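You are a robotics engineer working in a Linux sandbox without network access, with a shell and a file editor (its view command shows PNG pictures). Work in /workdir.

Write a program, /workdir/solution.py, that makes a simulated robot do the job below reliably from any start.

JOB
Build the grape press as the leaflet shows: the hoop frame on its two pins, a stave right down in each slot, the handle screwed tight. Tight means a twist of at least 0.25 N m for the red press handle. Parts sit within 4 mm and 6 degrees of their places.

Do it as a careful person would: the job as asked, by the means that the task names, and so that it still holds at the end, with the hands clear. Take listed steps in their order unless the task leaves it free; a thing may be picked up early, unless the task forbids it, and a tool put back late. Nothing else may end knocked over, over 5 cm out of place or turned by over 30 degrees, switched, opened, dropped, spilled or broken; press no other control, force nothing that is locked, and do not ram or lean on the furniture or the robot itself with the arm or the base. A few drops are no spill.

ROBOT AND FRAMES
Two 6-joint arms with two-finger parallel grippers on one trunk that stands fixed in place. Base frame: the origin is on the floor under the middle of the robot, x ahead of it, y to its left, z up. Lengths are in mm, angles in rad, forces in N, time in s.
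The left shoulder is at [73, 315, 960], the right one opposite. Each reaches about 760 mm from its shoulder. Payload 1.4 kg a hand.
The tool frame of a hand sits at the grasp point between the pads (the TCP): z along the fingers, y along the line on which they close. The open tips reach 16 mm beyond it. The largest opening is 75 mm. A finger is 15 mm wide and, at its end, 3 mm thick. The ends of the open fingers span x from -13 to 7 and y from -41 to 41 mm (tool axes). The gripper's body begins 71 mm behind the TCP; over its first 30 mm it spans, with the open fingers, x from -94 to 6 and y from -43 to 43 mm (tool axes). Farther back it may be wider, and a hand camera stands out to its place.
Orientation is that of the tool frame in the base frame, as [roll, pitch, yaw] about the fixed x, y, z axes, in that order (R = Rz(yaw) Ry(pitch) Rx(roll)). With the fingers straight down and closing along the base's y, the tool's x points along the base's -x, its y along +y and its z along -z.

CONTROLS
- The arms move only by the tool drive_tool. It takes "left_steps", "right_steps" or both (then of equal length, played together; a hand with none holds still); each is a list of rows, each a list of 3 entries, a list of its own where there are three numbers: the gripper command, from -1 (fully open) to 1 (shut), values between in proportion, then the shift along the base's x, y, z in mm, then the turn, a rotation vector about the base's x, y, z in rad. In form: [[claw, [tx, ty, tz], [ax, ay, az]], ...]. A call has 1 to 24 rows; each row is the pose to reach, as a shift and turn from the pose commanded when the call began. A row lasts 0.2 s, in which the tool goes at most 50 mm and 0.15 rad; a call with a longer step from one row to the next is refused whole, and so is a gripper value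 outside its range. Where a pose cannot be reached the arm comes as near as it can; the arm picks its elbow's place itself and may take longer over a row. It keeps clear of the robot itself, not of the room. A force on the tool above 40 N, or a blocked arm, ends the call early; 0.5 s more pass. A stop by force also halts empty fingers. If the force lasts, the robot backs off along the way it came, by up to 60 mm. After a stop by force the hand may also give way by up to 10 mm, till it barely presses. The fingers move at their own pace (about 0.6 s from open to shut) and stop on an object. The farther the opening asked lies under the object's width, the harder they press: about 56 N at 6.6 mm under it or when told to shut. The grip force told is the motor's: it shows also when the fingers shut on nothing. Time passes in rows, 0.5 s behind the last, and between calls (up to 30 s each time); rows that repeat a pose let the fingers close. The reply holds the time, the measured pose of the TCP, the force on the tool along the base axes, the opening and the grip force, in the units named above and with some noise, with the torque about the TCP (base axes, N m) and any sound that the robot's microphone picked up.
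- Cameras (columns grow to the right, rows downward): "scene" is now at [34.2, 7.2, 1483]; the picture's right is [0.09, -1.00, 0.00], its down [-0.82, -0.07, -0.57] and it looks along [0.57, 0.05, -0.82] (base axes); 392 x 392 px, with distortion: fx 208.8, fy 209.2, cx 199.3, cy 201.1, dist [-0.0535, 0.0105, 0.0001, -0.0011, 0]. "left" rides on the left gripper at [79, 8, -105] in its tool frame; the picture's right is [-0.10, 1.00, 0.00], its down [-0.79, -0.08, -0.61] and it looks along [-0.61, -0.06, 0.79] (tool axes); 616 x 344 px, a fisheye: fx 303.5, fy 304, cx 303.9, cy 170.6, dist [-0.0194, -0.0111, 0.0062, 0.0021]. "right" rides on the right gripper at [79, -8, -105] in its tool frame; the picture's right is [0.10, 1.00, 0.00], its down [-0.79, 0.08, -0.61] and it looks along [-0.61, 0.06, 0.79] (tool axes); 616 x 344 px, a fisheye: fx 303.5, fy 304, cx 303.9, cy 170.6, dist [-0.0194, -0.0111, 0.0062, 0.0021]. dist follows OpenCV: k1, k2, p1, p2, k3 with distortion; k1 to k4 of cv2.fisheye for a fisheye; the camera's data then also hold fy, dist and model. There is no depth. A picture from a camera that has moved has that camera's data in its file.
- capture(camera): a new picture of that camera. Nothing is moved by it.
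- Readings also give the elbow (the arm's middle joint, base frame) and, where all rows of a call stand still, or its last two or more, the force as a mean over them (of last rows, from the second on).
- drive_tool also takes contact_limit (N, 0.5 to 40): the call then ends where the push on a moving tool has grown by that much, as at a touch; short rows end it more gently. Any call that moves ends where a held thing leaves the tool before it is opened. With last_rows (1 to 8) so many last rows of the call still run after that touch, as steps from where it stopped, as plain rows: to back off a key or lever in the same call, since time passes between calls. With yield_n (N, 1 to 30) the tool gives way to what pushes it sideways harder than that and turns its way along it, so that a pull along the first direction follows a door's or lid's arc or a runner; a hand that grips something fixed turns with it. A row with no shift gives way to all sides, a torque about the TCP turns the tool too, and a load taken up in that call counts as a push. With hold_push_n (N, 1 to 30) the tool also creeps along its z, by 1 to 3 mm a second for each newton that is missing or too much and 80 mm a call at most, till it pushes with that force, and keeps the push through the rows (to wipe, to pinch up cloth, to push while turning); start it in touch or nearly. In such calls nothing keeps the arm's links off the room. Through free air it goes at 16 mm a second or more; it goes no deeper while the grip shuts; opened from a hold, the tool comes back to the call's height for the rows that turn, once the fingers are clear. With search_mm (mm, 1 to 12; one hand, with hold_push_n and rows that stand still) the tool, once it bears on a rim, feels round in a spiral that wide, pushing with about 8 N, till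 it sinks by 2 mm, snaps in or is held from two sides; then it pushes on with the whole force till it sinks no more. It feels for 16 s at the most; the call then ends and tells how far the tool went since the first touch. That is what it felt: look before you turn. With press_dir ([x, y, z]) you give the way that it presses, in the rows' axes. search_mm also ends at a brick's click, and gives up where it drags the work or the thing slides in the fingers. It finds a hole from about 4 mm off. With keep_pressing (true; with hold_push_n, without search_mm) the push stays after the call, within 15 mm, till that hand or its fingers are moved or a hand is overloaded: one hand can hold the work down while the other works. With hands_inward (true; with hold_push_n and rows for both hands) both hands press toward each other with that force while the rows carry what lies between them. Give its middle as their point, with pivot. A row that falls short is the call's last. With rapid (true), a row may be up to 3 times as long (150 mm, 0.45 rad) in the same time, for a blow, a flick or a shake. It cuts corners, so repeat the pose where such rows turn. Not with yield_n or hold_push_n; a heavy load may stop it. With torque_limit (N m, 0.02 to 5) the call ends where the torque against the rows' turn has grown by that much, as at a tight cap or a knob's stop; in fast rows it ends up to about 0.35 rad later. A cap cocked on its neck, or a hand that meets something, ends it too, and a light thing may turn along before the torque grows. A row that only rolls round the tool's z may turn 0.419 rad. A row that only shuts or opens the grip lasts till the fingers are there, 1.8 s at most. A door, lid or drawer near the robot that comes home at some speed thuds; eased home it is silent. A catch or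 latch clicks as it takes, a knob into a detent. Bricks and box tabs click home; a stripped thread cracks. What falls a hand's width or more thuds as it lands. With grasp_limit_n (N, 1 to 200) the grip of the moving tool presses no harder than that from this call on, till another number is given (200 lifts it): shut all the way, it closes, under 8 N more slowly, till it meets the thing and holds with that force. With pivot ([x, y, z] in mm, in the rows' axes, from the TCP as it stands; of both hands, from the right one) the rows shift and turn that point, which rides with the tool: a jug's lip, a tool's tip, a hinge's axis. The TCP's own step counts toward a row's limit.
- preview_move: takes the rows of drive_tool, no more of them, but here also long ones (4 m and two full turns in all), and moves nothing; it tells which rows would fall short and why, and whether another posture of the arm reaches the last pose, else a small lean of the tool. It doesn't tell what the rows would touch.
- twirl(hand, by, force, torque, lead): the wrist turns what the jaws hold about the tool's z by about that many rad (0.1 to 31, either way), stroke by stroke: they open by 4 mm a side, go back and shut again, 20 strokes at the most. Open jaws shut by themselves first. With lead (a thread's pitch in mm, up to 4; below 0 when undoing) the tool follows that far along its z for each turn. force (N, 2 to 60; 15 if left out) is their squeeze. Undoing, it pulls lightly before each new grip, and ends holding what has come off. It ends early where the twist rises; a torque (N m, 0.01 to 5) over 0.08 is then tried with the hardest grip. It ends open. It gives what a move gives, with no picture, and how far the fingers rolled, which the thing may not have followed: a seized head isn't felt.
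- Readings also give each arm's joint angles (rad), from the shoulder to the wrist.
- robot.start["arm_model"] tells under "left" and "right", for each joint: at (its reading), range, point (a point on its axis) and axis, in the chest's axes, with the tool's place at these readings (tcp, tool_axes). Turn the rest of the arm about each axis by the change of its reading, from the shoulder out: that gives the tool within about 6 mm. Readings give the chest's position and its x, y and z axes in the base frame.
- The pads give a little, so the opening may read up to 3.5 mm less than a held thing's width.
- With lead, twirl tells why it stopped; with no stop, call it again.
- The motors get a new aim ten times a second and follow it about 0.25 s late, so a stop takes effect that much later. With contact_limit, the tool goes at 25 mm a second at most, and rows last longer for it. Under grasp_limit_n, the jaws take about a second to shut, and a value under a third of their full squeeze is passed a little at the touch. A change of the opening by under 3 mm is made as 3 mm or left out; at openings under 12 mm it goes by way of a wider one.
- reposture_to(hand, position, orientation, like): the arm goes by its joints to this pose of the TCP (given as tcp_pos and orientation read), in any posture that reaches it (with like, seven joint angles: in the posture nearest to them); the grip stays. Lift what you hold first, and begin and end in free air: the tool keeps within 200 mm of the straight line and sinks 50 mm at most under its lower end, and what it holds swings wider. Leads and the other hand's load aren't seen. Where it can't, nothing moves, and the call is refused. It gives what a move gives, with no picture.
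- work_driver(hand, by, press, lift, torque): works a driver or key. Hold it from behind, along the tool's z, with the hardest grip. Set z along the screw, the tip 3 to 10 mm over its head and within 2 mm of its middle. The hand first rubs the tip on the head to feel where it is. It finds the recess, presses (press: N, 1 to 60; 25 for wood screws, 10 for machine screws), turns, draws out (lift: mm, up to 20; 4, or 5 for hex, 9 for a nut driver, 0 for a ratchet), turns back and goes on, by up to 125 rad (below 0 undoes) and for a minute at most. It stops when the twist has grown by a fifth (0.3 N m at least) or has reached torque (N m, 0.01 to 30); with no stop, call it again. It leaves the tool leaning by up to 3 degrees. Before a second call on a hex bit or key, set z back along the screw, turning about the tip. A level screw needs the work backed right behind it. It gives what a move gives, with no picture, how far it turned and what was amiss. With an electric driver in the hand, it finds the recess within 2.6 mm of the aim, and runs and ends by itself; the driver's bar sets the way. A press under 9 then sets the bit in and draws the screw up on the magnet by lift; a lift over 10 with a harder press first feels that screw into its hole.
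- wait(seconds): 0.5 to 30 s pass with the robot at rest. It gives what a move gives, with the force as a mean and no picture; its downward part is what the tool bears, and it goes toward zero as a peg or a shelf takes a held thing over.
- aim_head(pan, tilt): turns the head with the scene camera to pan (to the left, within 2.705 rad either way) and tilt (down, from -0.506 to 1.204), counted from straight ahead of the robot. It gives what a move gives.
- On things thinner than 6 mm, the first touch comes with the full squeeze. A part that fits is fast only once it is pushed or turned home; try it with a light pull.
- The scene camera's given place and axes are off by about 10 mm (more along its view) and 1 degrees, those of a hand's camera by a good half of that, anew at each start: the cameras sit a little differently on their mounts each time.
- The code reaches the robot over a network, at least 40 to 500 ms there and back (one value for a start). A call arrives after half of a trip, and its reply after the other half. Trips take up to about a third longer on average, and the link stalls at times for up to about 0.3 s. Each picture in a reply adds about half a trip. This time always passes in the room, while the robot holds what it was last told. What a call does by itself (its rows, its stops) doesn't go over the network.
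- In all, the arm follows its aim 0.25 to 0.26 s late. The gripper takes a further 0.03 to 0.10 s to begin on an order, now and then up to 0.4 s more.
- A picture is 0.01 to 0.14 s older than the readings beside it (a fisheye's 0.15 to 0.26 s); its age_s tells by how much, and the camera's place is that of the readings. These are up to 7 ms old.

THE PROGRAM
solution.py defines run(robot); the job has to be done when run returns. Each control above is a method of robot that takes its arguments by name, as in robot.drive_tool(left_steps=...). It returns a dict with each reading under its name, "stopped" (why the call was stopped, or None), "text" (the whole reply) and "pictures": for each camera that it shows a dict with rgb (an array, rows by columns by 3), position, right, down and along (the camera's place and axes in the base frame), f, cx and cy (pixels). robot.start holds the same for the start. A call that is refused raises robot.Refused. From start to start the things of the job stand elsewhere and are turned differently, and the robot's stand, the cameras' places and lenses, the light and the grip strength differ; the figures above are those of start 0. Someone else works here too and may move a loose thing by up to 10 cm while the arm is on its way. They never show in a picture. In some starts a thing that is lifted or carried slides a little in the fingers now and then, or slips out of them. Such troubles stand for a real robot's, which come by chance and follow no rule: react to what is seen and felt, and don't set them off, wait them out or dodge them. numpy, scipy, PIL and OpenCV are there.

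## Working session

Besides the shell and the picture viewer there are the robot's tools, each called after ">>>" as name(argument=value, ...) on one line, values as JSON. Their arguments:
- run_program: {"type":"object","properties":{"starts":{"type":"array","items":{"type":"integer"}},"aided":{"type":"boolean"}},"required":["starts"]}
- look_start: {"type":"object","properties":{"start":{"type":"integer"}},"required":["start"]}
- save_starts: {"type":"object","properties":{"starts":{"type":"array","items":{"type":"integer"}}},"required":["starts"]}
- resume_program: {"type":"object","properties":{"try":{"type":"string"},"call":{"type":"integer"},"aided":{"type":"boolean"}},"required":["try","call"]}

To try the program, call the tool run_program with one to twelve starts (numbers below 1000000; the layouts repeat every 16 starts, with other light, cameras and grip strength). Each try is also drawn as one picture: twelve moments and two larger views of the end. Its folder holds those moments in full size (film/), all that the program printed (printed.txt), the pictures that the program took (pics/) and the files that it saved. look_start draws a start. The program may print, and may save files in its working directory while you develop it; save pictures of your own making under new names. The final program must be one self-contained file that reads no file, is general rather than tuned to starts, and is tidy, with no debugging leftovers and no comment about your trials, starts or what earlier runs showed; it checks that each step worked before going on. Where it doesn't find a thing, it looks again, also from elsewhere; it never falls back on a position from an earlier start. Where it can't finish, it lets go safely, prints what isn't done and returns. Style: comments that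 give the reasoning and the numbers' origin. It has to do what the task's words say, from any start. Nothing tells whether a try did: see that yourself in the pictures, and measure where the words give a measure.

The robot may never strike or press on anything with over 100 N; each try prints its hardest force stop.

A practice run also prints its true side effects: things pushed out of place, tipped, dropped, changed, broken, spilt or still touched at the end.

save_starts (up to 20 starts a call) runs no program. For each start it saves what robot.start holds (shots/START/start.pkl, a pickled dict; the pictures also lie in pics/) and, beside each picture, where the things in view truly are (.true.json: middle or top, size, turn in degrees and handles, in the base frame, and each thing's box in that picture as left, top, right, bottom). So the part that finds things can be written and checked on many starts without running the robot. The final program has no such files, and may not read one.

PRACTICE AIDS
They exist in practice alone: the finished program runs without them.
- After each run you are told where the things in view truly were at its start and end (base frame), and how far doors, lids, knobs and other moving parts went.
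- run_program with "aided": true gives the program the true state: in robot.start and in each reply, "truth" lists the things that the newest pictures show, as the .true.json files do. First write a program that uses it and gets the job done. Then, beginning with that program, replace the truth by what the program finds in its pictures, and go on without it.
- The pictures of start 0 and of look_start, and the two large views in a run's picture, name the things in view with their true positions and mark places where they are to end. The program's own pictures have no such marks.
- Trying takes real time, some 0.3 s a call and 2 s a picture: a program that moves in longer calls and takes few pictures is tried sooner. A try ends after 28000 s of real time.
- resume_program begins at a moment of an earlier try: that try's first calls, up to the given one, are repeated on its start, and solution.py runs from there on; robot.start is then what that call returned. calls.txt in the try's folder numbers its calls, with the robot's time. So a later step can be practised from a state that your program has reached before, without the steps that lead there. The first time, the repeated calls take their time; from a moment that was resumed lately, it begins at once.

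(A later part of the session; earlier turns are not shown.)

View /workdir/dev/m.png

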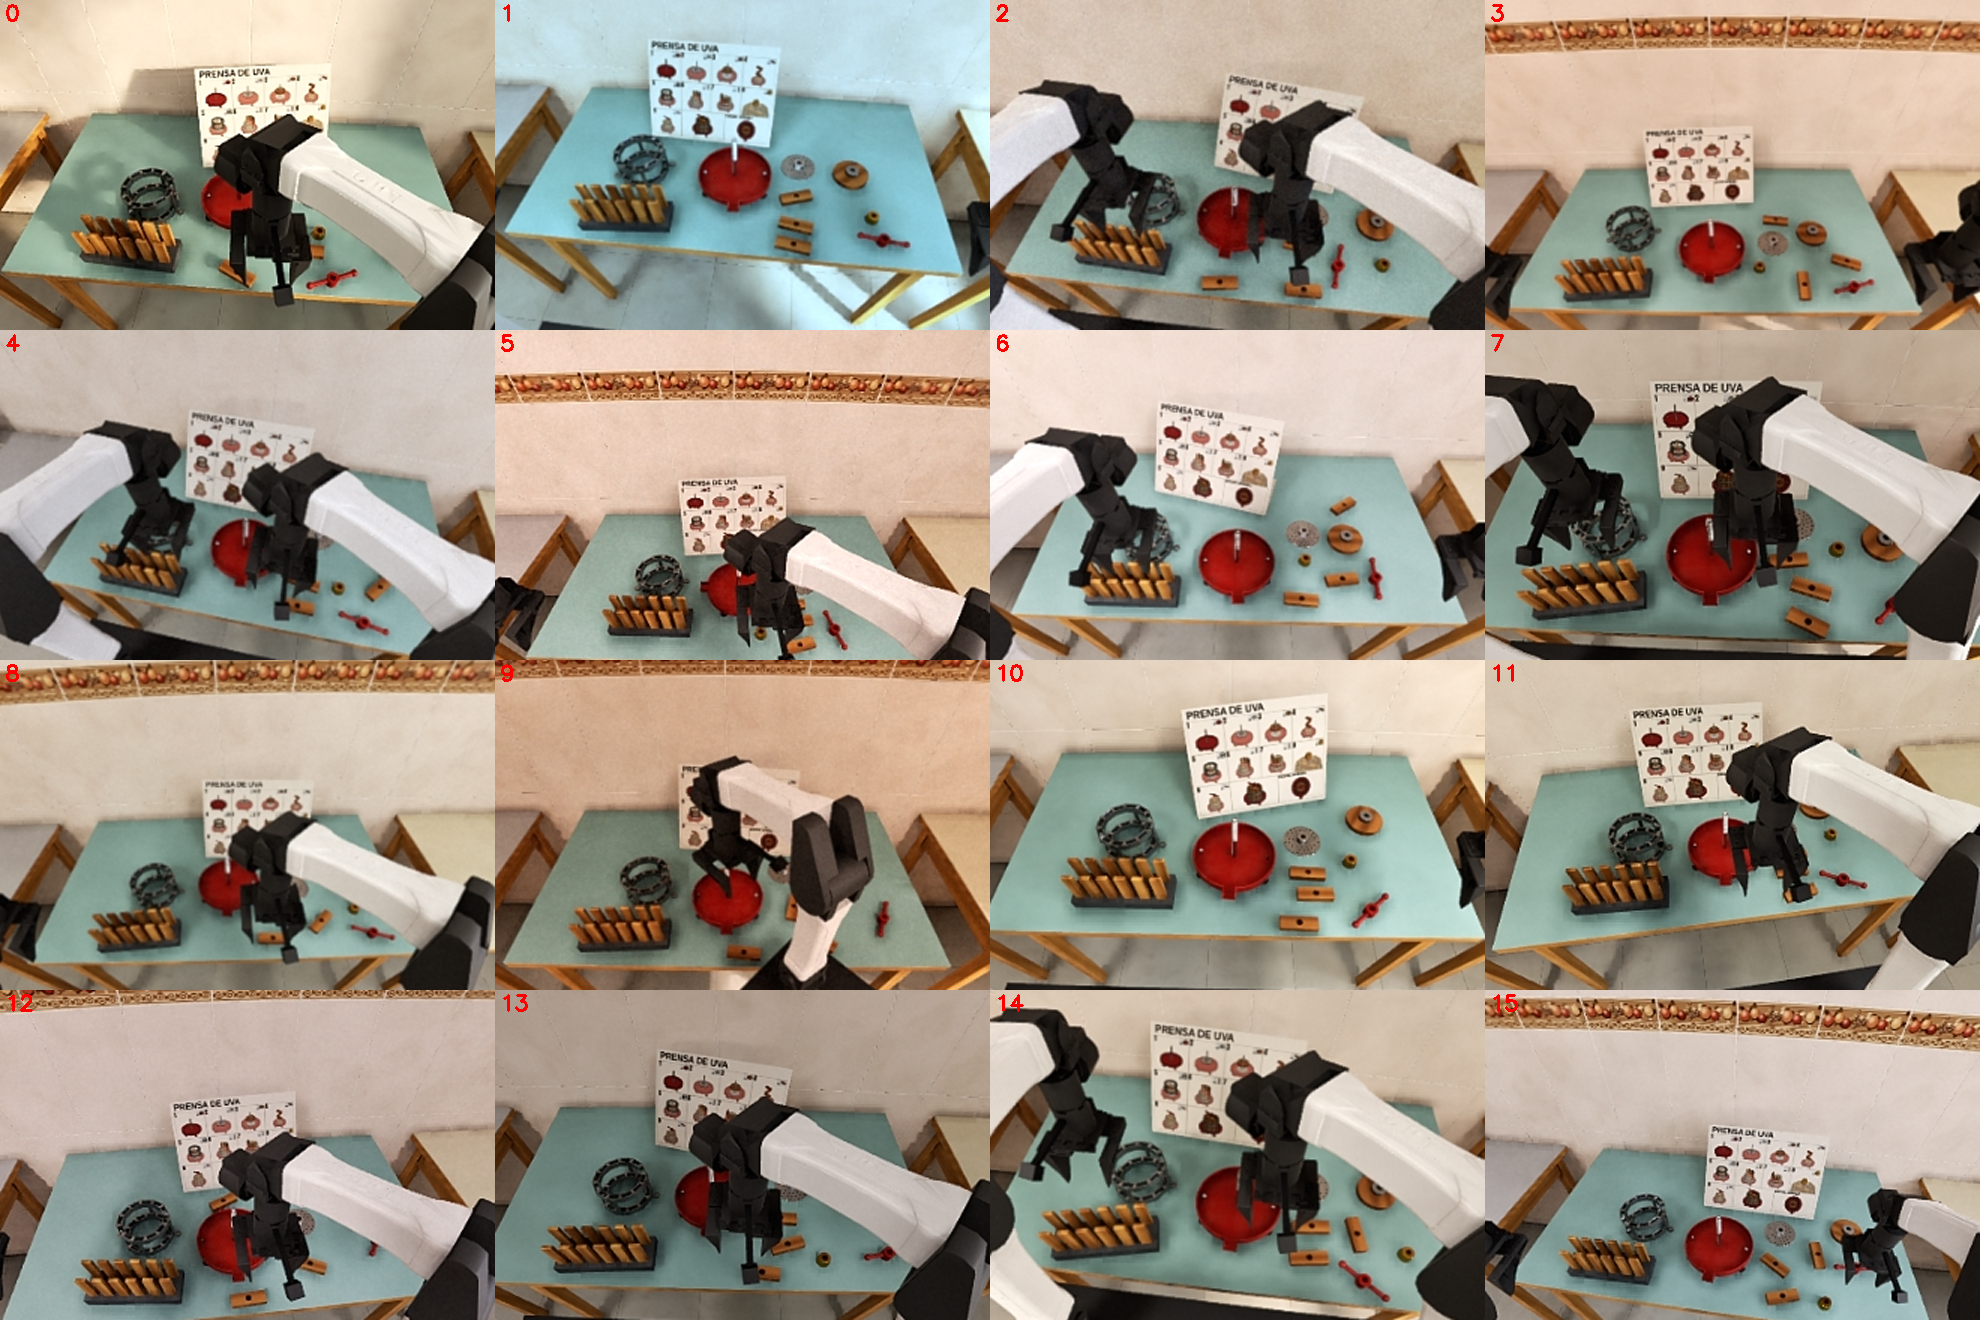

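```bash
cd /workdir; cat > dev/kin.py <<'E'
import numpy as np, pickle
from scipy.spatial.transform import Rotation as Rot
class Arm:
    def __init__(s, m, chest=(0,0,960)):
        k=[0,1,3,4,5,6]
        s.at=np.array(m['at'])[k]; s.rng=np.array(m['range'])[k]
        s.pt=np.array(m['point'])[k]+chest; s.ax=np.array(m['axis'])[k]
        s.ax/=np.linalg.norm(s.ax,axis=1)[:,None]
        s.tcp=np.array(m['tcp'])+chest; s.R=np.array(m['tool_axes']).T
    def fk(s,q,full=False):
        R=np.eye(3); t=np.zeros(3); P=[];A=[]
        for i in range(6):
            P.append(R@s.pt[i]+t); A.append(R@s.ax[i])
            Ri=Rot.from_rotvec(s.ax[i]*(q[i]-s.at[i])).as_matrix()
            t=t+R@(s.pt[i]-Ri@s.pt[i]); R=R@Ri
        if full: return R@s.tcp+t,R@s.R,np.array(P),np.array(A)
        return R@s.tcp+t,R@s.R
    def ik(s,p,R,q0,n=60):
        q=np.array(q0,float)
        for it in range(n):
            pp,RR,P,A=s.fk(q,True)
            e=np.r_[p-pp,200*Rot.from_matrix(R@RR.T).as_rotvec()]
            if np.linalg.norm(e)<0.05: break
            J=np.vstack([np.cross(A,pp-P).T,200*A.T])
            d=np.linalg.solve(J.T@J+100*np.eye(6),J.T@e)
            d*=min(1,0.4/np.abs(d).max())
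            q=np.clip(q+d,s.rng[:,0],s.rng[:,1])
        return q,np.linalg.norm(e)
if __name__=='__main__':
    np.set_printoptions(precision=3,suppress=True)
    st=pickle.load(open('shots/0/start.pkl','rb'))
    for h in ['left','right']:
        a=Arm(st['arm_model'][h])
        p,R,P,A=a.fk([0,0,np.pi/2,np.pi/2,np.pi/2,0],True)
        print(h,p,'\n',R,'\n',P,'\n',A)
    for s in range(1,16):
        s2=pickle.load(open(f'shots/{s}/start.pkl','rb'))
        for h in ['left','right']:
            a=Arm(st['arm_model'][h]); q=np.array(s2[h+'_joint angles'])[[0,1,3,4,5,6]]
            print(s,h,a.fk(q)[0]-s2[h+'_tcp_pos'],s2[h+'_tcp_pos'],s2[h+'_orientation'],s2['head pan, tilt'])
E
python3 dev/kin.py
```

```text
left [ 281.033  300.025 1043.702] 
 [[-1. -0. -0.]
 [-0.  1. -0.]
 [ 0. -0. -1.]] 
 [[  60.     300.     919.1  ]
 [  79.99   300.023  960.   ]
 [  80.046  299.991 1224.03 ]
 [ 324.975  299.981 1283.986]
 [ 364.504  299.988 1210.034]
 [ 324.993  300.037 1174.671]] 
 [[ 0.  0. -1.]
 [ 0.  1.  0.]
 [ 0.  1. -0.]
 [ 0.  1. -0.]
 [ 1.  0.  0.]
 [ 0.  0.  1.]]
right [ 280.954 -300.089 1043.691] 
 [[-1.  0. -0.]
 [ 0.  1.  0.]
 [ 0.  0. -1.]] 
 [[  60.    -300.     919.1  ]
 [  79.972 -299.98   960.   ]
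 [  80.027 -300.004 1224.05 ]
 [ 325.05  -299.988 1284.056]
 [ 364.443 -300.023 1210.024]
 [ 324.997 -300.073 1174.752]] 
 [[ 0.  0.  1.]
 [ 0.  1.  0.]
 [ 0.  1. -0.]
 [ 0.  1. -0.]
 [-1.  0.  0.]
 [-0.  0. -1.]]
1 left [ 0.451 -0.108  0.122] [218.0, 514.0, 1031.9] [3.128, -0.005, 3.142] [0.101, 1.004]
1 right [-0.397 -0.407 -0.387] [295.4, -408.6, 1001.9] [-3.133, -0.005, 3.138] [0.101, 1.004]
2 left [ 0.076 -0.128  0.201] [298.1, 258.5, 1004.0] [3.141, 0.002, 3.141] [0.106, 0.998]
2 right [ 0.27  -0.116 -0.431] [266.5, -51.5, 1005.0] [3.131, -0.003, -3.138] [0.106, 0.998]
3 left [ 0.334  0.071 -0.051] [239.7, 488.6, 1002.3] [3.13, -0.003, -3.14] [0.014, 0.834]
3 right [ 0.279 -0.078 -0.245] [282.6, -434.8, 1002.2] [-3.129, 0.002, 3.136] [0.014, 0.834]
4 left [ 0.103  0.192 -0.405] [298.5, 256.9, 1004.7] [-3.136, -0.002, 3.141] [0.213, 1.021]
4 right [-0.155  0.156  0.332] [271.9, -4.1, 1004.0] [3.136, 0.005, -3.136] [0.213, 1.021]
5 left [0.18  0.18  0.232] [246.0, 484.0, 1005.2] [3.13, 0.002, -3.138] [0.0, 0.812]
5 right [ 0.044 -0.285  0.205] [263.1, -68.6, 1006.2] [3.135, -0.002, -3.14] [0.0, 0.812]
6 left [0.256 0.53  0.069] [325.2, 221.3, 1004.7] [-3.135, -0.002, 3.14] [0.045, 0.991]
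6 right [ 0.2   -0.091  0.225] [280.7, -436.4, 1001.9] [-3.128, 0.0, 3.136] [0.045, 0.991]
7 left [0.289 0.141 0.266] [300.9, 253.6, 1004.3] [-3.135, -0.002, 3.141] [0.047, 1.066]
7 right [ 0.15  -0.05  -0.255] [271.4, -21.4, 1005.9] [3.135, 0.002, -3.14] [0.047, 1.066]
8 left [-0.175 -0.138 -0.203] [232.6, 494.4, 1004.3] [3.129, -0.002, -3.138] [-0.03, 0.925]
8 right [-0.283 -0.261  0.353] [266.5, -60.0, 1005.2] [3.141, 0.003, -3.138] [-0.03, 0.925]
9 left [ 0.083  0.178 -0.166] [305.4, 298.2, 1004.7] [-3.134, -0.002, 3.131] [-0.761, 0.874]
9 right [-0.131 -0.196  0.173] [292.7, -351.8, 1004.6] [-3.135, 0.003, -3.133] [-0.761, 0.874]
10 left [-0.069 -0.432 -0.231] [246.7, 481.9, 1002.4] [3.129, -0.003, -3.138] [0.017, 1.037]
10 right [-0.078  0.059  0.219] [277.2, -442.2, 1003.6] [-3.135, 0.002, 3.138] [0.017, 1.037]
11 left [ 0.025 -0.532  0.177] [273.1, 446.6, 1002.7] [3.129, 0.0, -3.14] [-0.11, 1.018]
11 right [-0.053 -0.233  0.064] [304.1, -138.0, 1004.6] [-3.138, 0.003, -3.138] [-0.11, 1.018]
12 left [-0.269  0.083 -0.091] [267.0, 455.2, 1002.6] [3.13, 0.0, -3.138] [-0.096, 0.937]
12 right [-0.001 -0.468 -0.394] [254.8, -96.2, 1005.2] [3.132, 0.002, 3.141] [-0.096, 0.937]
13 left [ 0.436 -0.198 -0.218] [220.7, 494.3, 1032.8] [3.129, -0.002, -3.14] [0.014, 1.009]
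13 right [0.242 0.588 0.053] [267.8, -34.2, 1003.9] [-3.133, -0.012, -3.136] [0.014, 1.009]
14 left [ 0.556 -0.068  0.149] [327.1, 319.2, 1005.2] [3.135, 0.011, 3.133] [0.115, 1.07]
14 right [-0.28   0.009 -0.244] [270.8, -25.4, 1005.6] [3.131, -0.002, -3.138] [0.115, 1.07]
15 left [0.268 0.025 0.114] [202.2, 519.7, 1004.7] [3.131, -0.003, -3.14] [0.133, 0.862]
15 right [0.103 0.213 0.016] [393.9, -300.9, 884.4] [3.138, -0.012, 3.141] [0.133, 0.862]
```

```bash
cd /workdir; cat > dev/cam.py <<'E'
import numpy as np, cv2, json
def rays(c,uv):
    uv=np.asarray(uv,float).reshape(-1,1,2)
    K=np.array([[c['f'],0,c['cx']],[0,c['fy'],c['cy']],[0,0,1.]])
    if c['model']=='fisheye': n=cv2.fisheye.undistortPoints(uv,K,np.array(c['dist'],float))
    else: n=cv2.undistortPoints(uv,K,np.array(c['dist'],float))
    n=n.reshape(-1,2)
    d=n[:,:1]*np.array(c['right'])+n[:,1:]*np.array(c['down'])+np.array(c['along'])
    return d/np.linalg.norm(d,axis=1)[:,None]
def onz(c,uv,z):
    d=rays(c,uv); p=np.array(c['position'])
    return p+d*((z-p[2])/d[:,2])[:,None]
def proj(c,P):
    P=np.asarray(P,float).reshape(-1,3)-np.array(c['position'])
    X=np.c_[P@np.array(c['right']),P@np.array(c['down']),P@np.array(c['along'])]
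    k=c['dist']
    if c['model']=='fisheye':
        r=np.hypot(X[:,0],X[:,1])+1e-9; t=np.arctan2(r,X[:,2]); t2=t*t
        td=t*(1+t2*(k[0]+t2*(k[1]+t2*(k[2]+t2*k[3]))))
        x=X[:,0]/r*td; y=X[:,1]/r*td
    else:
        a=X[:,0]/X[:,2]; b=X[:,1]/X[:,2]; r2=a*a+b*b
        g=1+r2*(k[0]+r2*(k[1]+r2*k[4]))
        x=a*g+2*k[2]*a*b+k[3]*(r2+2*a*a); y=b*g+k[2]*(r2+2*b*b)+2*k[3]*a*b
    return np.c_[c['f']*x+c['cx'],c['fy']*y+c['cy']]
def load(p):
    c=json.load(open(p+'.json')); c['rgb']=cv2.imread(p+'.png')[:,:,::-1]; return c
E
python3 -c "
import sys; sys.path.insert(0,'dev')
from cam import *
c=load('shots/7/pics/000_scene')
print(onz(c,[(157,161),(255,162)],740))
print(onz(c,[(150,84),(263,84)],990))
c=load('shots/10/pics/000_scene')
print(onz(c,[((1197-990)/1.5+40,(818-660)/1.5+50),((1324-990)/1.5+40,(803-660)/1.5+50)],740))
for z in (950,980,1010): print(onz(c,[((1182-990)/1.5+40,(710-660)/1.5+50),((1329-990)/1.5+40,(694-660)/1.5+50)],z))
"
cat > solution.py <<'E'
import numpy as np
from scipy.spatial.transform import Rotation as Rot
def toolR(yaw,tilt,roll=0):
    return Rot.from_euler('z',yaw).as_matrix()@Rot.from_euler('y',-tilt).as_matrix()@np.diag([-1.,1,-1])@Rot.from_euler('z',roll).as_matrix()
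def run(robot):
    print(robot.start.get('truth'))
    def go(h,p,R):
        try:
            r=robot.reposture_to(hand=h,position=list(map(float,p)),orientation=list(map(float,Rot.from_matrix(R).as_euler('xyz'))))
            print(p,r['text']); print(r.keys())
        except robot.Refused as e: print('refused',p,e)
    go('left',[250,500,1050],toolR(0.5,0.3))
    for p,yaw,t in [([470,-20,1020],0.3,0.8),([540,20,1000],0.3,0.9),([570,80,1000],0.5,0.9),([570,-40,1000],0.3,0.9),([570,-40,960],0.3,0.9),([570,60,960],0.5,0.9)]:
        go('right',p,toolR(yaw,t))
        r=robot.capture(camera='right')
    print(r['text'],r.keys())
    robot.capture(camera='scene')
E
```

```text
[[ 623.87776319  217.86835752  740.        ]
 [ 639.22258975 -212.61944446  740.        ]]
[[ 792.61912388  227.30105885  990.        ]
 [ 815.25789572 -203.25593347  990.        ]]
[[ 718.66069901  115.51431912  740.        ]
 [ 794.82076516 -304.29705174  740.        ]]
[[ 970.26900466  161.7725132   950.        ]
 [1079.58521274 -310.25434684  950.        ]]
[[ 916.71681399  152.64265279  980.        ]
 [1019.81362848 -292.52889566  980.        ]]
[[ 863.16462332  143.51279237 1010.        ]
 [ 960.04204421 -274.80344449 1010.        ]]
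```

>>> run_program(starts=[7], aided=true)

```text
start 7: the program ran to its end; ended at 12 s after 14 calls; force stops 0; side effects: none; picture: runs/003_start7/film.png
truly, at the start (base frame, mm): grape press base middle [408.0, 57.0, 830.0], turned -88.0 degrees; steel strainer middle [536.0, -158.0, 751.0], turned 174.0 degrees; round pressing board middle [484.0, -389.0, 755.0], turned 129.0 degrees; pressing block middle [418.0, -136.0, 749.0], turned -83.0 degrees; pressing block middle [342.0, -186.0, 749.0], turned -107.0 degrees; pressing block middle [258.0, -170.0, 749.0], turned 64.0 degrees; brass thrust collar middle [456.0, -264.0, 751.0], turned -69.0 degrees; slotted hoop frame middle [490.0, 339.0, 782.0], turned -97.0 degrees; oak stave middle [263.0, 443.0, 802.0], turned -81.0 degrees; oak stave middle [269.0, 402.0, 802.0], turned -81.0 degrees; oak stave middle [276.0, 360.0, 802.0], turned -81.0 degrees; oak stave middle [282.0, 319.0, 802.0], turned -81.0 degrees; oak stave middle [288.0, 277.0, 802.0], turned -81.0 degrees; oak stave middle [295.0, 236.0, 802.0], turned -81.0 degrees; oak stave middle [315.0, 451.0, 802.0], turned -81.0 degrees; oak stave middle [321.0, 410.0, 802.0], turned -81.0 degrees
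truly, at the end (base frame, mm): grape press base middle [408.0, 57.0, 830.0], turned -88.0 degrees; steel strainer middle [536.0, -158.0, 751.0], turned 174.0 degrees; round pressing board middle [484.0, -389.0, 755.0], turned 129.0 degrees; pressing block middle [418.0, -136.0, 749.0], turned -83.0 degrees; pressing block middle [342.0, -186.0, 749.0], turned -107.0 degrees; pressing block middle [258.0, -170.0, 749.0], turned 64.0 degrees; brass thrust collar middle [456.0, -264.0, 751.0], turned -69.0 degrees; slotted hoop frame middle [490.0, 339.0, 782.0], turned -97.0 degrees; oak stave middle [263.0, 443.0, 802.0], turned -81.0 degrees; oak stave middle [269.0, 402.0, 802.0], turned -81.0 degrees; oak stave middle [276.0, 360.0, 802.0], turned -81.0 degrees; oak stave middle [282.0, 319.0, 802.0], turned -81.0 degrees; oak stave middle [288.0, 277.0, 802.0], turned -81.0 degrees; oak stave middle [295.0, 236.0, 802.0], turned -81.0 degrees; oak stave middle [315.0, 451.0, 802.0], turned -81.0 degrees; oak stave middle [321.0, 410.0, 802.0], turned -81.0 degrees
_grip_force', 'right_joint angles', 'right_elbow', 'chest position', 'chest axes', 'head pan, tilt', 'truth', 'pictures'])
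[570, -40, 960] clock: 9.6
left_tcp_pos: [249.5, 500.6, 1046.0]
left_orientation: [3.14, 0.286, -2.637]
left_force: [-0.6, -0.2, -0.7]
left_wrist_torque: [0.01, 0.03, -0.01]
left_grip_width: 74.9
left_grip_force: 0.1
left_joint angles: [-0.819, -0.045, 0.0, 1.593, 1.319, 1.485, -0.302]
left_elbow: [65.0, 306.1, 1224.1]
right_tcp_pos: [570.9, -38.8, 963.8]
right_orientation: [-3.138, 0.902, -2.833]
right_force: [0.3, 0.4, 0.5]
right_wrist_torque: [-0.09, 0.01, 0.03]
right_grip_width: 74.9
right_grip_force: 0.1
right_joint angles: [0.51, 0.579, 0.0, 1.361, 0.307, 1.731, 0.126]
right_elbow: [204.1, -219.9, 1181.0]
chest position: [-0.0, 0.0, 959.9]
chest axes: [[1.0, 0.0, 0.0], [0.0, 1.0, 0.0], [0.0, 0.0, 1.0]]
head pan, tilt: [0.047, 1.066]
dict_keys(['stopped', 'text', 'clock', 'left_tcp_pos', 'left_orientation', 'left_force', 'left_wrist_torque', 'left_grip_width', 'left_grip_force', 'left_joint angles', 'left_elbow', 'right_tcp_pos', 'right_orientation', 'right_force', 'right_wrist_torque', 'right_grip_width', 'right_grip_force', 'right_joint angles', 'right_elbow', 'chest position', 'chest axes', 'head pan, tilt', 'truth', 'pictures'])
[570, 60, 960] clock: 11.3
left_tcp_pos: [249.4, 500.8, 1046.0]
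left_orientation: [3.14, 0.286, -2.637]
left_force: [1.1, 0.2, -1.0]
left_wrist_torque: [0.05, 0.02, 0.01]
left_grip_width: 74.9
left_grip_force: 0.1
left_joint angles: [-0.819, -0.045, 0.0, 1.593, 1.319, 1.485, -0.302]
left_elbow: [65.0, 306.1, 1224.1]
right_tcp_pos: [570.3, 58.8, 966.1]
right_orientation: [3.133, 0.92, -2.657]
right_force: [-1.4, -1.2, -0.8]
right_wrist_torque: [0.01, 0.01, -0.03]
right_grip_width: 74.9
right_grip_force: 0.1
right_joint angles: [0.635, 0.792, 0.0, 1.011, 0.424, 1.682, 0.093]
right_elbow: [227.0, -175.9, 1145.0]
chest position: [-0.0, 0.0, 959.9]
chest axes: [[1.0, 0.0, 0.0], [0.0, 1.0, 0.0], [0.0, 0.0, 1.0]]
head pan, tilt: [0.047, 1.066]
dict_keys(['stopped', 'text', 'clock', 'left_tcp_pos', 'left_orientation', 'left_force', 'left_wrist_torque', 'left_grip_width', 'left_grip_force', 'left_joint angles', 'left_elbow', 'right_tcp_pos', 'right_orientation', 'right_force', 'right_wrist_torque', 'right_grip_width', 'right_grip_force', 'right_joint angles', 'right_elbow', 'chest position', 'chest axes', 'head pan, tilt', 'truth', 'pictures'])
taken dict_keys(['stopped', 'text', 'taken', 'truth', 'pictures'])
```

```bash
cd /workdir; ls runs/003_start7 runs/003_start7/pics; cat runs/003_start7/calls.txt; head -c 2500 runs/003_start7/printed.txt; python3 -c "
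import cv2,glob,numpy as np
fs=sorted(glob.glob('runs/003_start7/pics/*_right.png'))[1:]
ims=[cv2.resize(cv2.imread(f)[::-1,::-1],None,fx=1.5,fy=1.5,interpolation=cv2.INTER_CUBIC) for f in fs]
print(fs)
cv2.imwrite('dev/m.png',np.vstack([np.hstack(ims[i:i+2]) for i in range(0,6,2)]))
"
```

```text
runs/003_start7:
calls.txt
film
film.png
pics
printed.txt
solution.py

runs/003_start7/pics:
000_left.json
000_left.png
000_right.json
000_right.png
000_scene.json
000_scene.png
003_right.json
003_right.png
005_right.json
005_right.png
008_right.json
008_right.png
010_right.json
010_right.png
012_right.json
012_right.png
015_right.json
015_right.png
016_scene.json
016_scene.png
1 1.5 s reposture_to
2 2.9 s reposture_to
3 3.1 s capture
4 4.5 s reposture_to
5 4.7 s capture
6 6.2 s reposture_to
7 6.5 s capture
8 8.1 s reposture_to
9 8.4 s capture
10 9.6 s reposture_to
11 9.9 s capture
12 11.3 s reposture_to
13 11.6 s capture
14 12.0 s capture
[{'name': 'grape press base', 'centre': [408.0, 57.0, 830.0], 'size': [224.0, 248.0, 180.0], 'yaw': -88.0, 'tilt': 0, 'foot_top_z': [740.0, 920.0]}, {'name': 'steel strainer', 'centre': [536.0, -158.0, 751.0], 'size': [112.0, 112.0, 22.0], 'yaw': 174.0, 'tilt': 0, 'foot_top_z': [740.0, 762.0]}, {'name': 'round pressing board', 'centre': [484.0, -389.0, 755.0], 'size': [112.0, 112.0, 30.0], 'yaw': 129.0, 'tilt': 0, 'foot_top_z': [740.0, 770.0]}, {'name': 'pressing block', 'centre': [418.0, -136.0, 749.0], 'size': [96.0, 34.0, 18.0], 'yaw': -83.0, 'tilt': 0, 'foot_top_z': [740.0, 758.0]}, {'name': 'pressing block', 'centre': [342.0, -186.0, 749.0], 'size': [96.0, 34.0, 18.0], 'yaw': -107.0, 'tilt': 0, 'foot_top_z': [740.0, 758.0]}, {'name': 'pressing block', 'centre': [258.0, -170.0, 749.0], 'size': [96.0, 34.0, 18.0], 'yaw': 64.0, 'tilt': 0,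 'foot_top_z': [740.0, 758.0]}, {'name': 'brass thrust collar', 'centre': [456.0, -264.0, 751.0], 'size': [40.0, 40.0, 22.0], 'yaw': -69.0, 'tilt': 0, 'foot_top_z': [740.0, 762.0]}, {'name': 'slotted hoop frame', 'centre': [490.0, 339.0, 782.0], 'size': [204.0, 159.0, 84.0], 'yaw': -97.0, 'tilt': 0, 'foot_top_z': [740.0, 824.0]}, {'name': 'oak stave', 'centre': [263.0, 443.0, 802.0], 'size': [26.0, 10.0, 115.0], 'yaw': -81.0, 'tilt': 0, 'foot_top_z': [745.0, 860.0]}, {'name': 'oak stave', 'centre': [269.0, 402.0, 802.0], 'size': [26.0, 10.0, 115.0], 'yaw': -81.0, 'tilt': 0, 'foot_top_z': [745.0, 860.0]}, {'name': 'oak stave', 'centre': [276.0, 360.0, 802.0], 'size': [26.0, 10.0, 115.0], 'yaw': -81.0, 'tilt': 0, 'foot_top_z': [745.0, 860.0]}, {'name': 'oak stave', 'centre': [282.0, 319.0, 802.0], 'size': [26.0, 10.0, 115.0], 'yaw': -81.0, 'tilt': 0, 'foot_top_z': [745.0, 860.0]}, {'name': 'oak stave', 'centre': [288.0, 277.0, 802.0], 'size': [26.0, 10.0, 115.0], 'yaw': -81.0, 'tilt': 0, 'foot_top_z': [745.0, 860.0]}, {'name': 'oak stave', 'centre': [295.0, 236.0, 802.0], 'size': [26.0, 10.0, 115.0], 'yaw': -81.0, 'tilt': 0, 'foot_top_z': [745.0, 860.0]}, {'name': 'oak stave', 'centre': [315.0, 451.0, 802.0], 'size': [26.0, 10.0, 115.0], 'yaw': -81.0, 'tilt': 0, 'foot_top_z': [745.0, 860.0]}, {'name': 'oak stave', 'centre': [321.0, 410.0, 802.0], 'size': [26.0, 10.0, 115.0], 'yaw': -81.0, 'tilt': 0, 'foot_top_z': [745.0, 860.0]}]
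[250, 500, 1050] clock: 1.5
left_tcp_pos: [249.3, 500.3, 1045.0]
left_orientation: [-3.141, 0.283, -2.637]
left_force: [-0.4, -0.7, -1.1]
left_wrist_torque: [0.03, -0.01, 0.0]
left_grip_width: 74.['runs/003_start7/pics/003_right.png', 'runs/003_start7/pics/005_right.png', 'runs/003_start7/pics/008_right.png', 'runs/003_start7/pics/010_right.png', 'runs/003_start7/pics/012_right.png', 'runs/003_start7/pics/015_right.png']
```

View /workdir/dev/m.png

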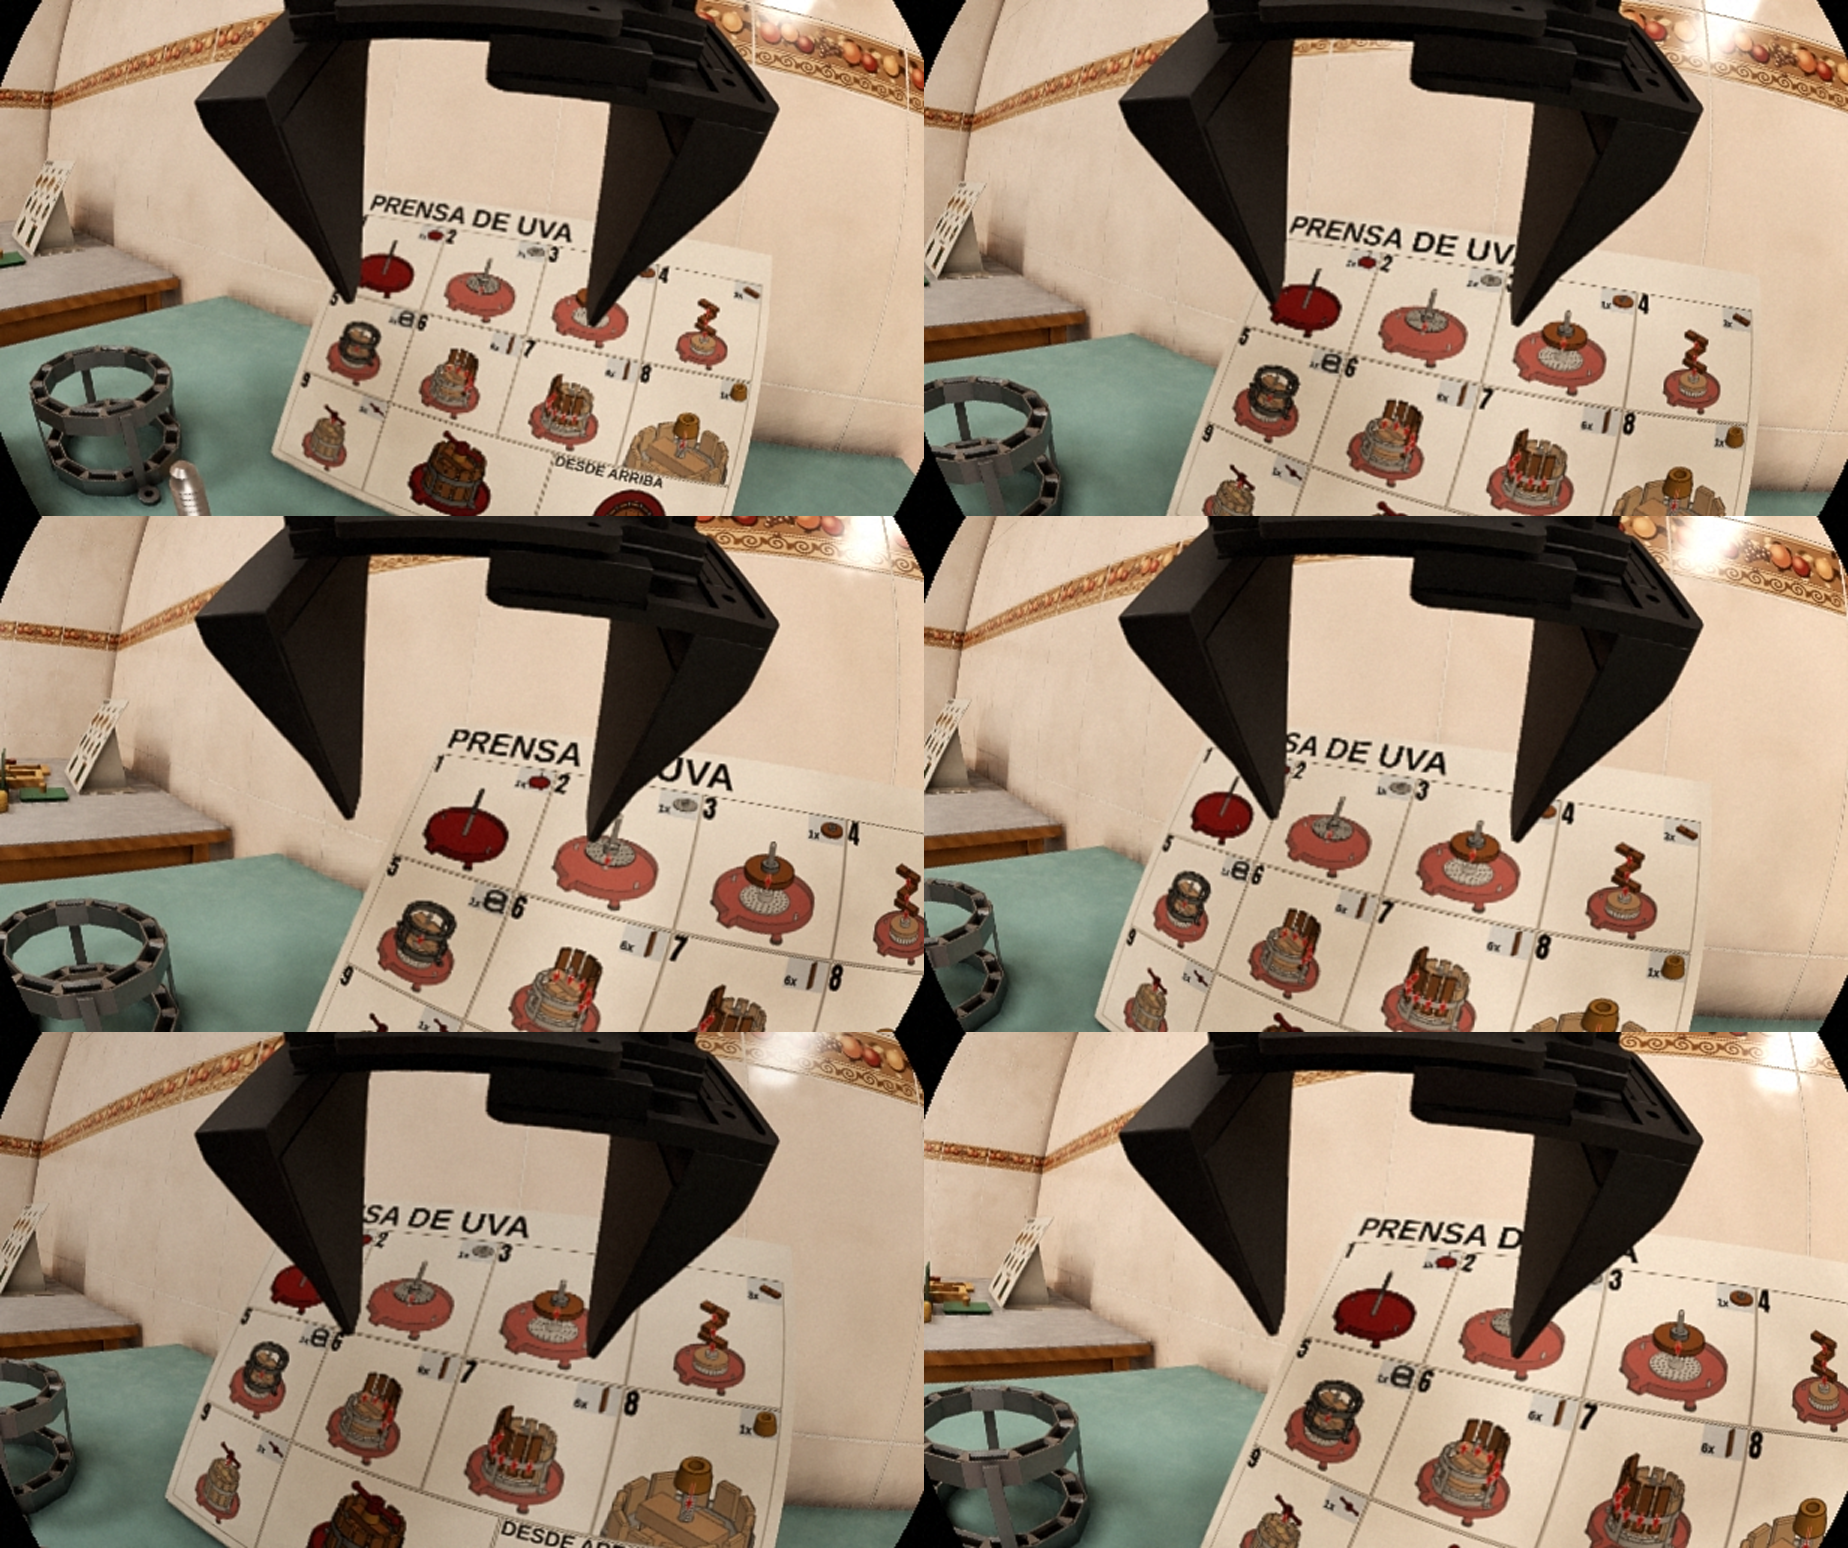

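```bash
cd /workdir; cat > solution.py <<'E'
import numpy as np
from scipy.spatial.transform import Rotation as Rot
def toolR(yaw,tilt,roll=0):
    return Rot.from_euler('z',yaw).as_matrix()@Rot.from_euler('y',-tilt).as_matrix()@np.diag([-1.,1,-1])@Rot.from_euler('z',roll).as_matrix()
def run(robot):
    def go(h,p,R):
        try:
            r=robot.reposture_to(hand=h,position=list(map(float,p)),orientation=list(map(float,Rot.from_matrix(R).as_euler('xyz'))))
            print(p,r[h+'_tcp_pos'],r['stopped'])
            robot.wait(seconds=0.5)
            robot.capture(camera=h)
        except robot.Refused as e: print('refused',p,e)
    go('left',[250,500,1050],toolR(0.5,0.3))
    go('right',[570,-40,1000],toolR(0.3,0.9))
    for p,yaw,t in [([700,-150,965],0.1,0.9),([690,-40,950],0.1,0.9),([650,-150,890],0.1,0.7),([650,-40,890],0.1,0.7),([610,-130,835],0.1,0.6),([610,-20,835],0.1,0.6)]:
        go('right',p,toolR(yaw,t))
    go('right',[570,-140,900],toolR(0.1,0.6))
    for p,yaw,t in [([560,-158,810],0.1,0.4),([510,-389,820],0.,0.4),([480,-264,800],0.,0.4),([440,-136,800],0.,0.4),([340,-400,800],0.,0.3),([300,-380,850],0.,0.0)]:
        go('right',p,toolR(yaw,t))
    go('right',[300,-380,1000],toolR(0,0))
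    go('left',[490,339,1000],toolR(0,0.4))
    for p,yaw,t in [([520,339,870],0.,0.3),([480,339,900],0.,-0.3),([440,57,990],-0.5,0.3),([400,57,960],-0.5,0.0),([310,339,900],0.,0.1),([400,130,860],-0.8,0.5)]:
        if p[1]==339 and p[0]==310: go('left',[330,339,1000],toolR(0,0.1))
        if p[1]==130: go('left',[330,200,1000],toolR(0,0.1))
        go('left',p,toolR(yaw,t))
E
```

```text
(no output)
```

>>> run_program(starts=[7])

```text
start 7: the program ran to its end; ended at 66 s after 67 calls; force stops 0; side effects: none; picture: runs/004_start7/film.png
truly, at the start (base frame, mm): grape press base middle [408.0, 57.0, 830.0], turned -88.0 degrees; steel strainer middle [536.0, -158.0, 751.0], turned 174.0 degrees; round pressing board middle [484.0, -389.0, 755.0], turned 129.0 degrees; pressing block middle [418.0, -136.0, 749.0], turned -83.0 degrees; pressing block middle [342.0, -186.0, 749.0], turned -107.0 degrees; pressing block middle [258.0, -170.0, 749.0], turned 64.0 degrees; brass thrust collar middle [456.0, -264.0, 751.0], turned -69.0 degrees; slotted hoop frame middle [490.0, 339.0, 782.0], turned -97.0 degrees; oak stave middle [263.0, 443.0, 802.0], turned -81.0 degrees; oak stave middle [269.0, 402.0, 802.0], turned -81.0 degrees; oak stave middle [276.0, 360.0, 802.0], turned -81.0 degrees; oak stave middle [282.0, 319.0, 802.0], turned -81.0 degrees; oak stave middle [288.0, 277.0, 802.0], turned -81.0 degrees; oak stave middle [295.0, 236.0, 802.0], turned -81.0 degrees; oak stave middle [315.0, 451.0, 802.0], turned -81.0 degrees; oak stave middle [321.0, 410.0, 802.0], turned -81.0 degrees
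truly, at the end (base frame, mm): grape press base middle [408.0, 57.0, 830.0], turned -88.0 degrees; steel strainer middle [529.0, -66.0, 751.0], turned 174.0 degrees; round pressing board middle [484.0, -389.0, 755.0], turned 129.0 degrees; pressing block middle [418.0, -136.0, 749.0], turned -83.0 degrees; pressing block middle [342.0, -186.0, 749.0], turned -107.0 degrees; pressing block middle [258.0, -170.0, 749.0], turned 64.0 degrees; brass thrust collar middle [456.0, -264.0, 751.0], turned -69.0 degrees; slotted hoop frame middle [490.0, 339.0, 782.0], turned -97.0 degrees; oak stave middle [263.0, 443.0, 802.0], turned -81.0 degrees; oak stave middle [269.0, 402.0, 802.0], turned -81.0 degrees; oak stave middle [276.0, 360.0, 802.0], turned -81.0 degrees; oak stave middle [282.0, 319.0, 802.0], turned -81.0 degrees; oak stave middle [288.0, 277.0, 802.0], turned -81.0 degrees; oak stave middle [295.0, 236.0, 802.0], turned -81.0 degrees; oak stave middle [315.0, 451.0, 802.0], turned -81.0 degrees; oak stave middle [321.0, 410.0, 802.0], turned -81.0 degrees
[250, 500, 1050] [249.6, 500.0, 1045.8] None
[570, -40, 1000] [570.1, -38.8, 1008.5] None
[700, -150, 965] [700.0, -149.0, 965.6] None
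refused [690, -40, 950] it found no way there; nothing moved
[650, -150, 890] [650.1, -151.8, 884.0] None
refused [650, -40, 890] it found no way there; nothing moved
[610, -130, 835] [607.0, -132.0, 823.2] None
[610, -20, 835] [609.6, -19.1, 838.9] None
[570, -140, 900] [572.5, -140.2, 899.9] None
[560, -158, 810] [559.9, -157.1, 810.2] None
[510, -389, 820] [510.5, -392.2, 816.4] None
[480, -264, 800] [479.7, -261.7, 796.3] None
[440, -136, 800] [440.6, -133.4, 796.3] None
[340, -400, 800] [339.7, -399.8, 797.9] None
[300, -380, 850] [295.5, -379.3, 846.1] None
[300, -380, 1000] [298.6, -380.0, 996.2] None
[490, 339, 1000] [487.3, 336.6, 1002.2] None
[520, 339, 870] [519.5, 339.6, 868.8] None
refused [480, 339, 900] it found no way there; nothing moved
[440, 57, 990] [439.4, 53.9, 981.0] None
refused [400, 57, 960] it found no way there; nothing moved
[330, 339, 1000] [334.1, 339.1, 999.8] None
[310, 339, 900] [311.9, 339.2, 900.0] None
[330, 200, 1000] [328.5, 199.9, 999.0] None
[400, 130, 860] [404.4, 130.3, 865.3] None
```

```bash
cd /workdir; cat > dev/sheet.py <<'E'
import cv2,glob,numpy as np,sys,os
# usage: sheet.py run cam from to [scale] [cols]
run,cam=sys.argv[1:3]; a,b=int(sys.argv[3]),int(sys.argv[4]); sc=float(sys.argv[5]) if len(sys.argv)>5 else 1.5; cols=int(sys.argv[6]) if len(sys.argv)>6 else 2
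fs=sorted(glob.glob(f'runs/{run}*/pics/*_{cam}.png'),key=lambda f:int(os.path.basename(f).split('_')[0]))[a:b]
ims=[]
for f in fs:
    im=cv2.imread(f)
    if 'scene' not in f: im=im[::-1,::-1]
    im=cv2.resize(im,None,fx=sc,fy=sc,interpolation=cv2.INTER_CUBIC)
    cv2.putText(im,os.path.basename(f),(5,20),0,0.6,(0,255,255),2); ims.append(im)
while len(ims)%cols: ims.append(ims[0]*0)
cv2.imwrite('dev/m.png',np.vstack([np.hstack(ims[i:i+cols]) for i in range(0,len(ims),cols)]))
print([os.path.basename(f) for f in fs])
E
python3 dev/sheet.py 004 right 2 6 1.5; cp dev/m.png dev/m1.png; python3 dev/sheet.py 004 right 7 13 1.5; cp dev/m.png dev/m2.png;  python3 dev/sheet.py 004 left 3 9 1.5
```

```text
['010_right.png', '015_right.png', '019_right.png', '023_right.png']
['030_right.png', '033_right.png', '037_right.png', '040_right.png', '044_right.png', '047_right.png']
['058_left.png', '062_left.png', '067_left.png', '071_left.png', '074_left.png', '078_left.png']
```

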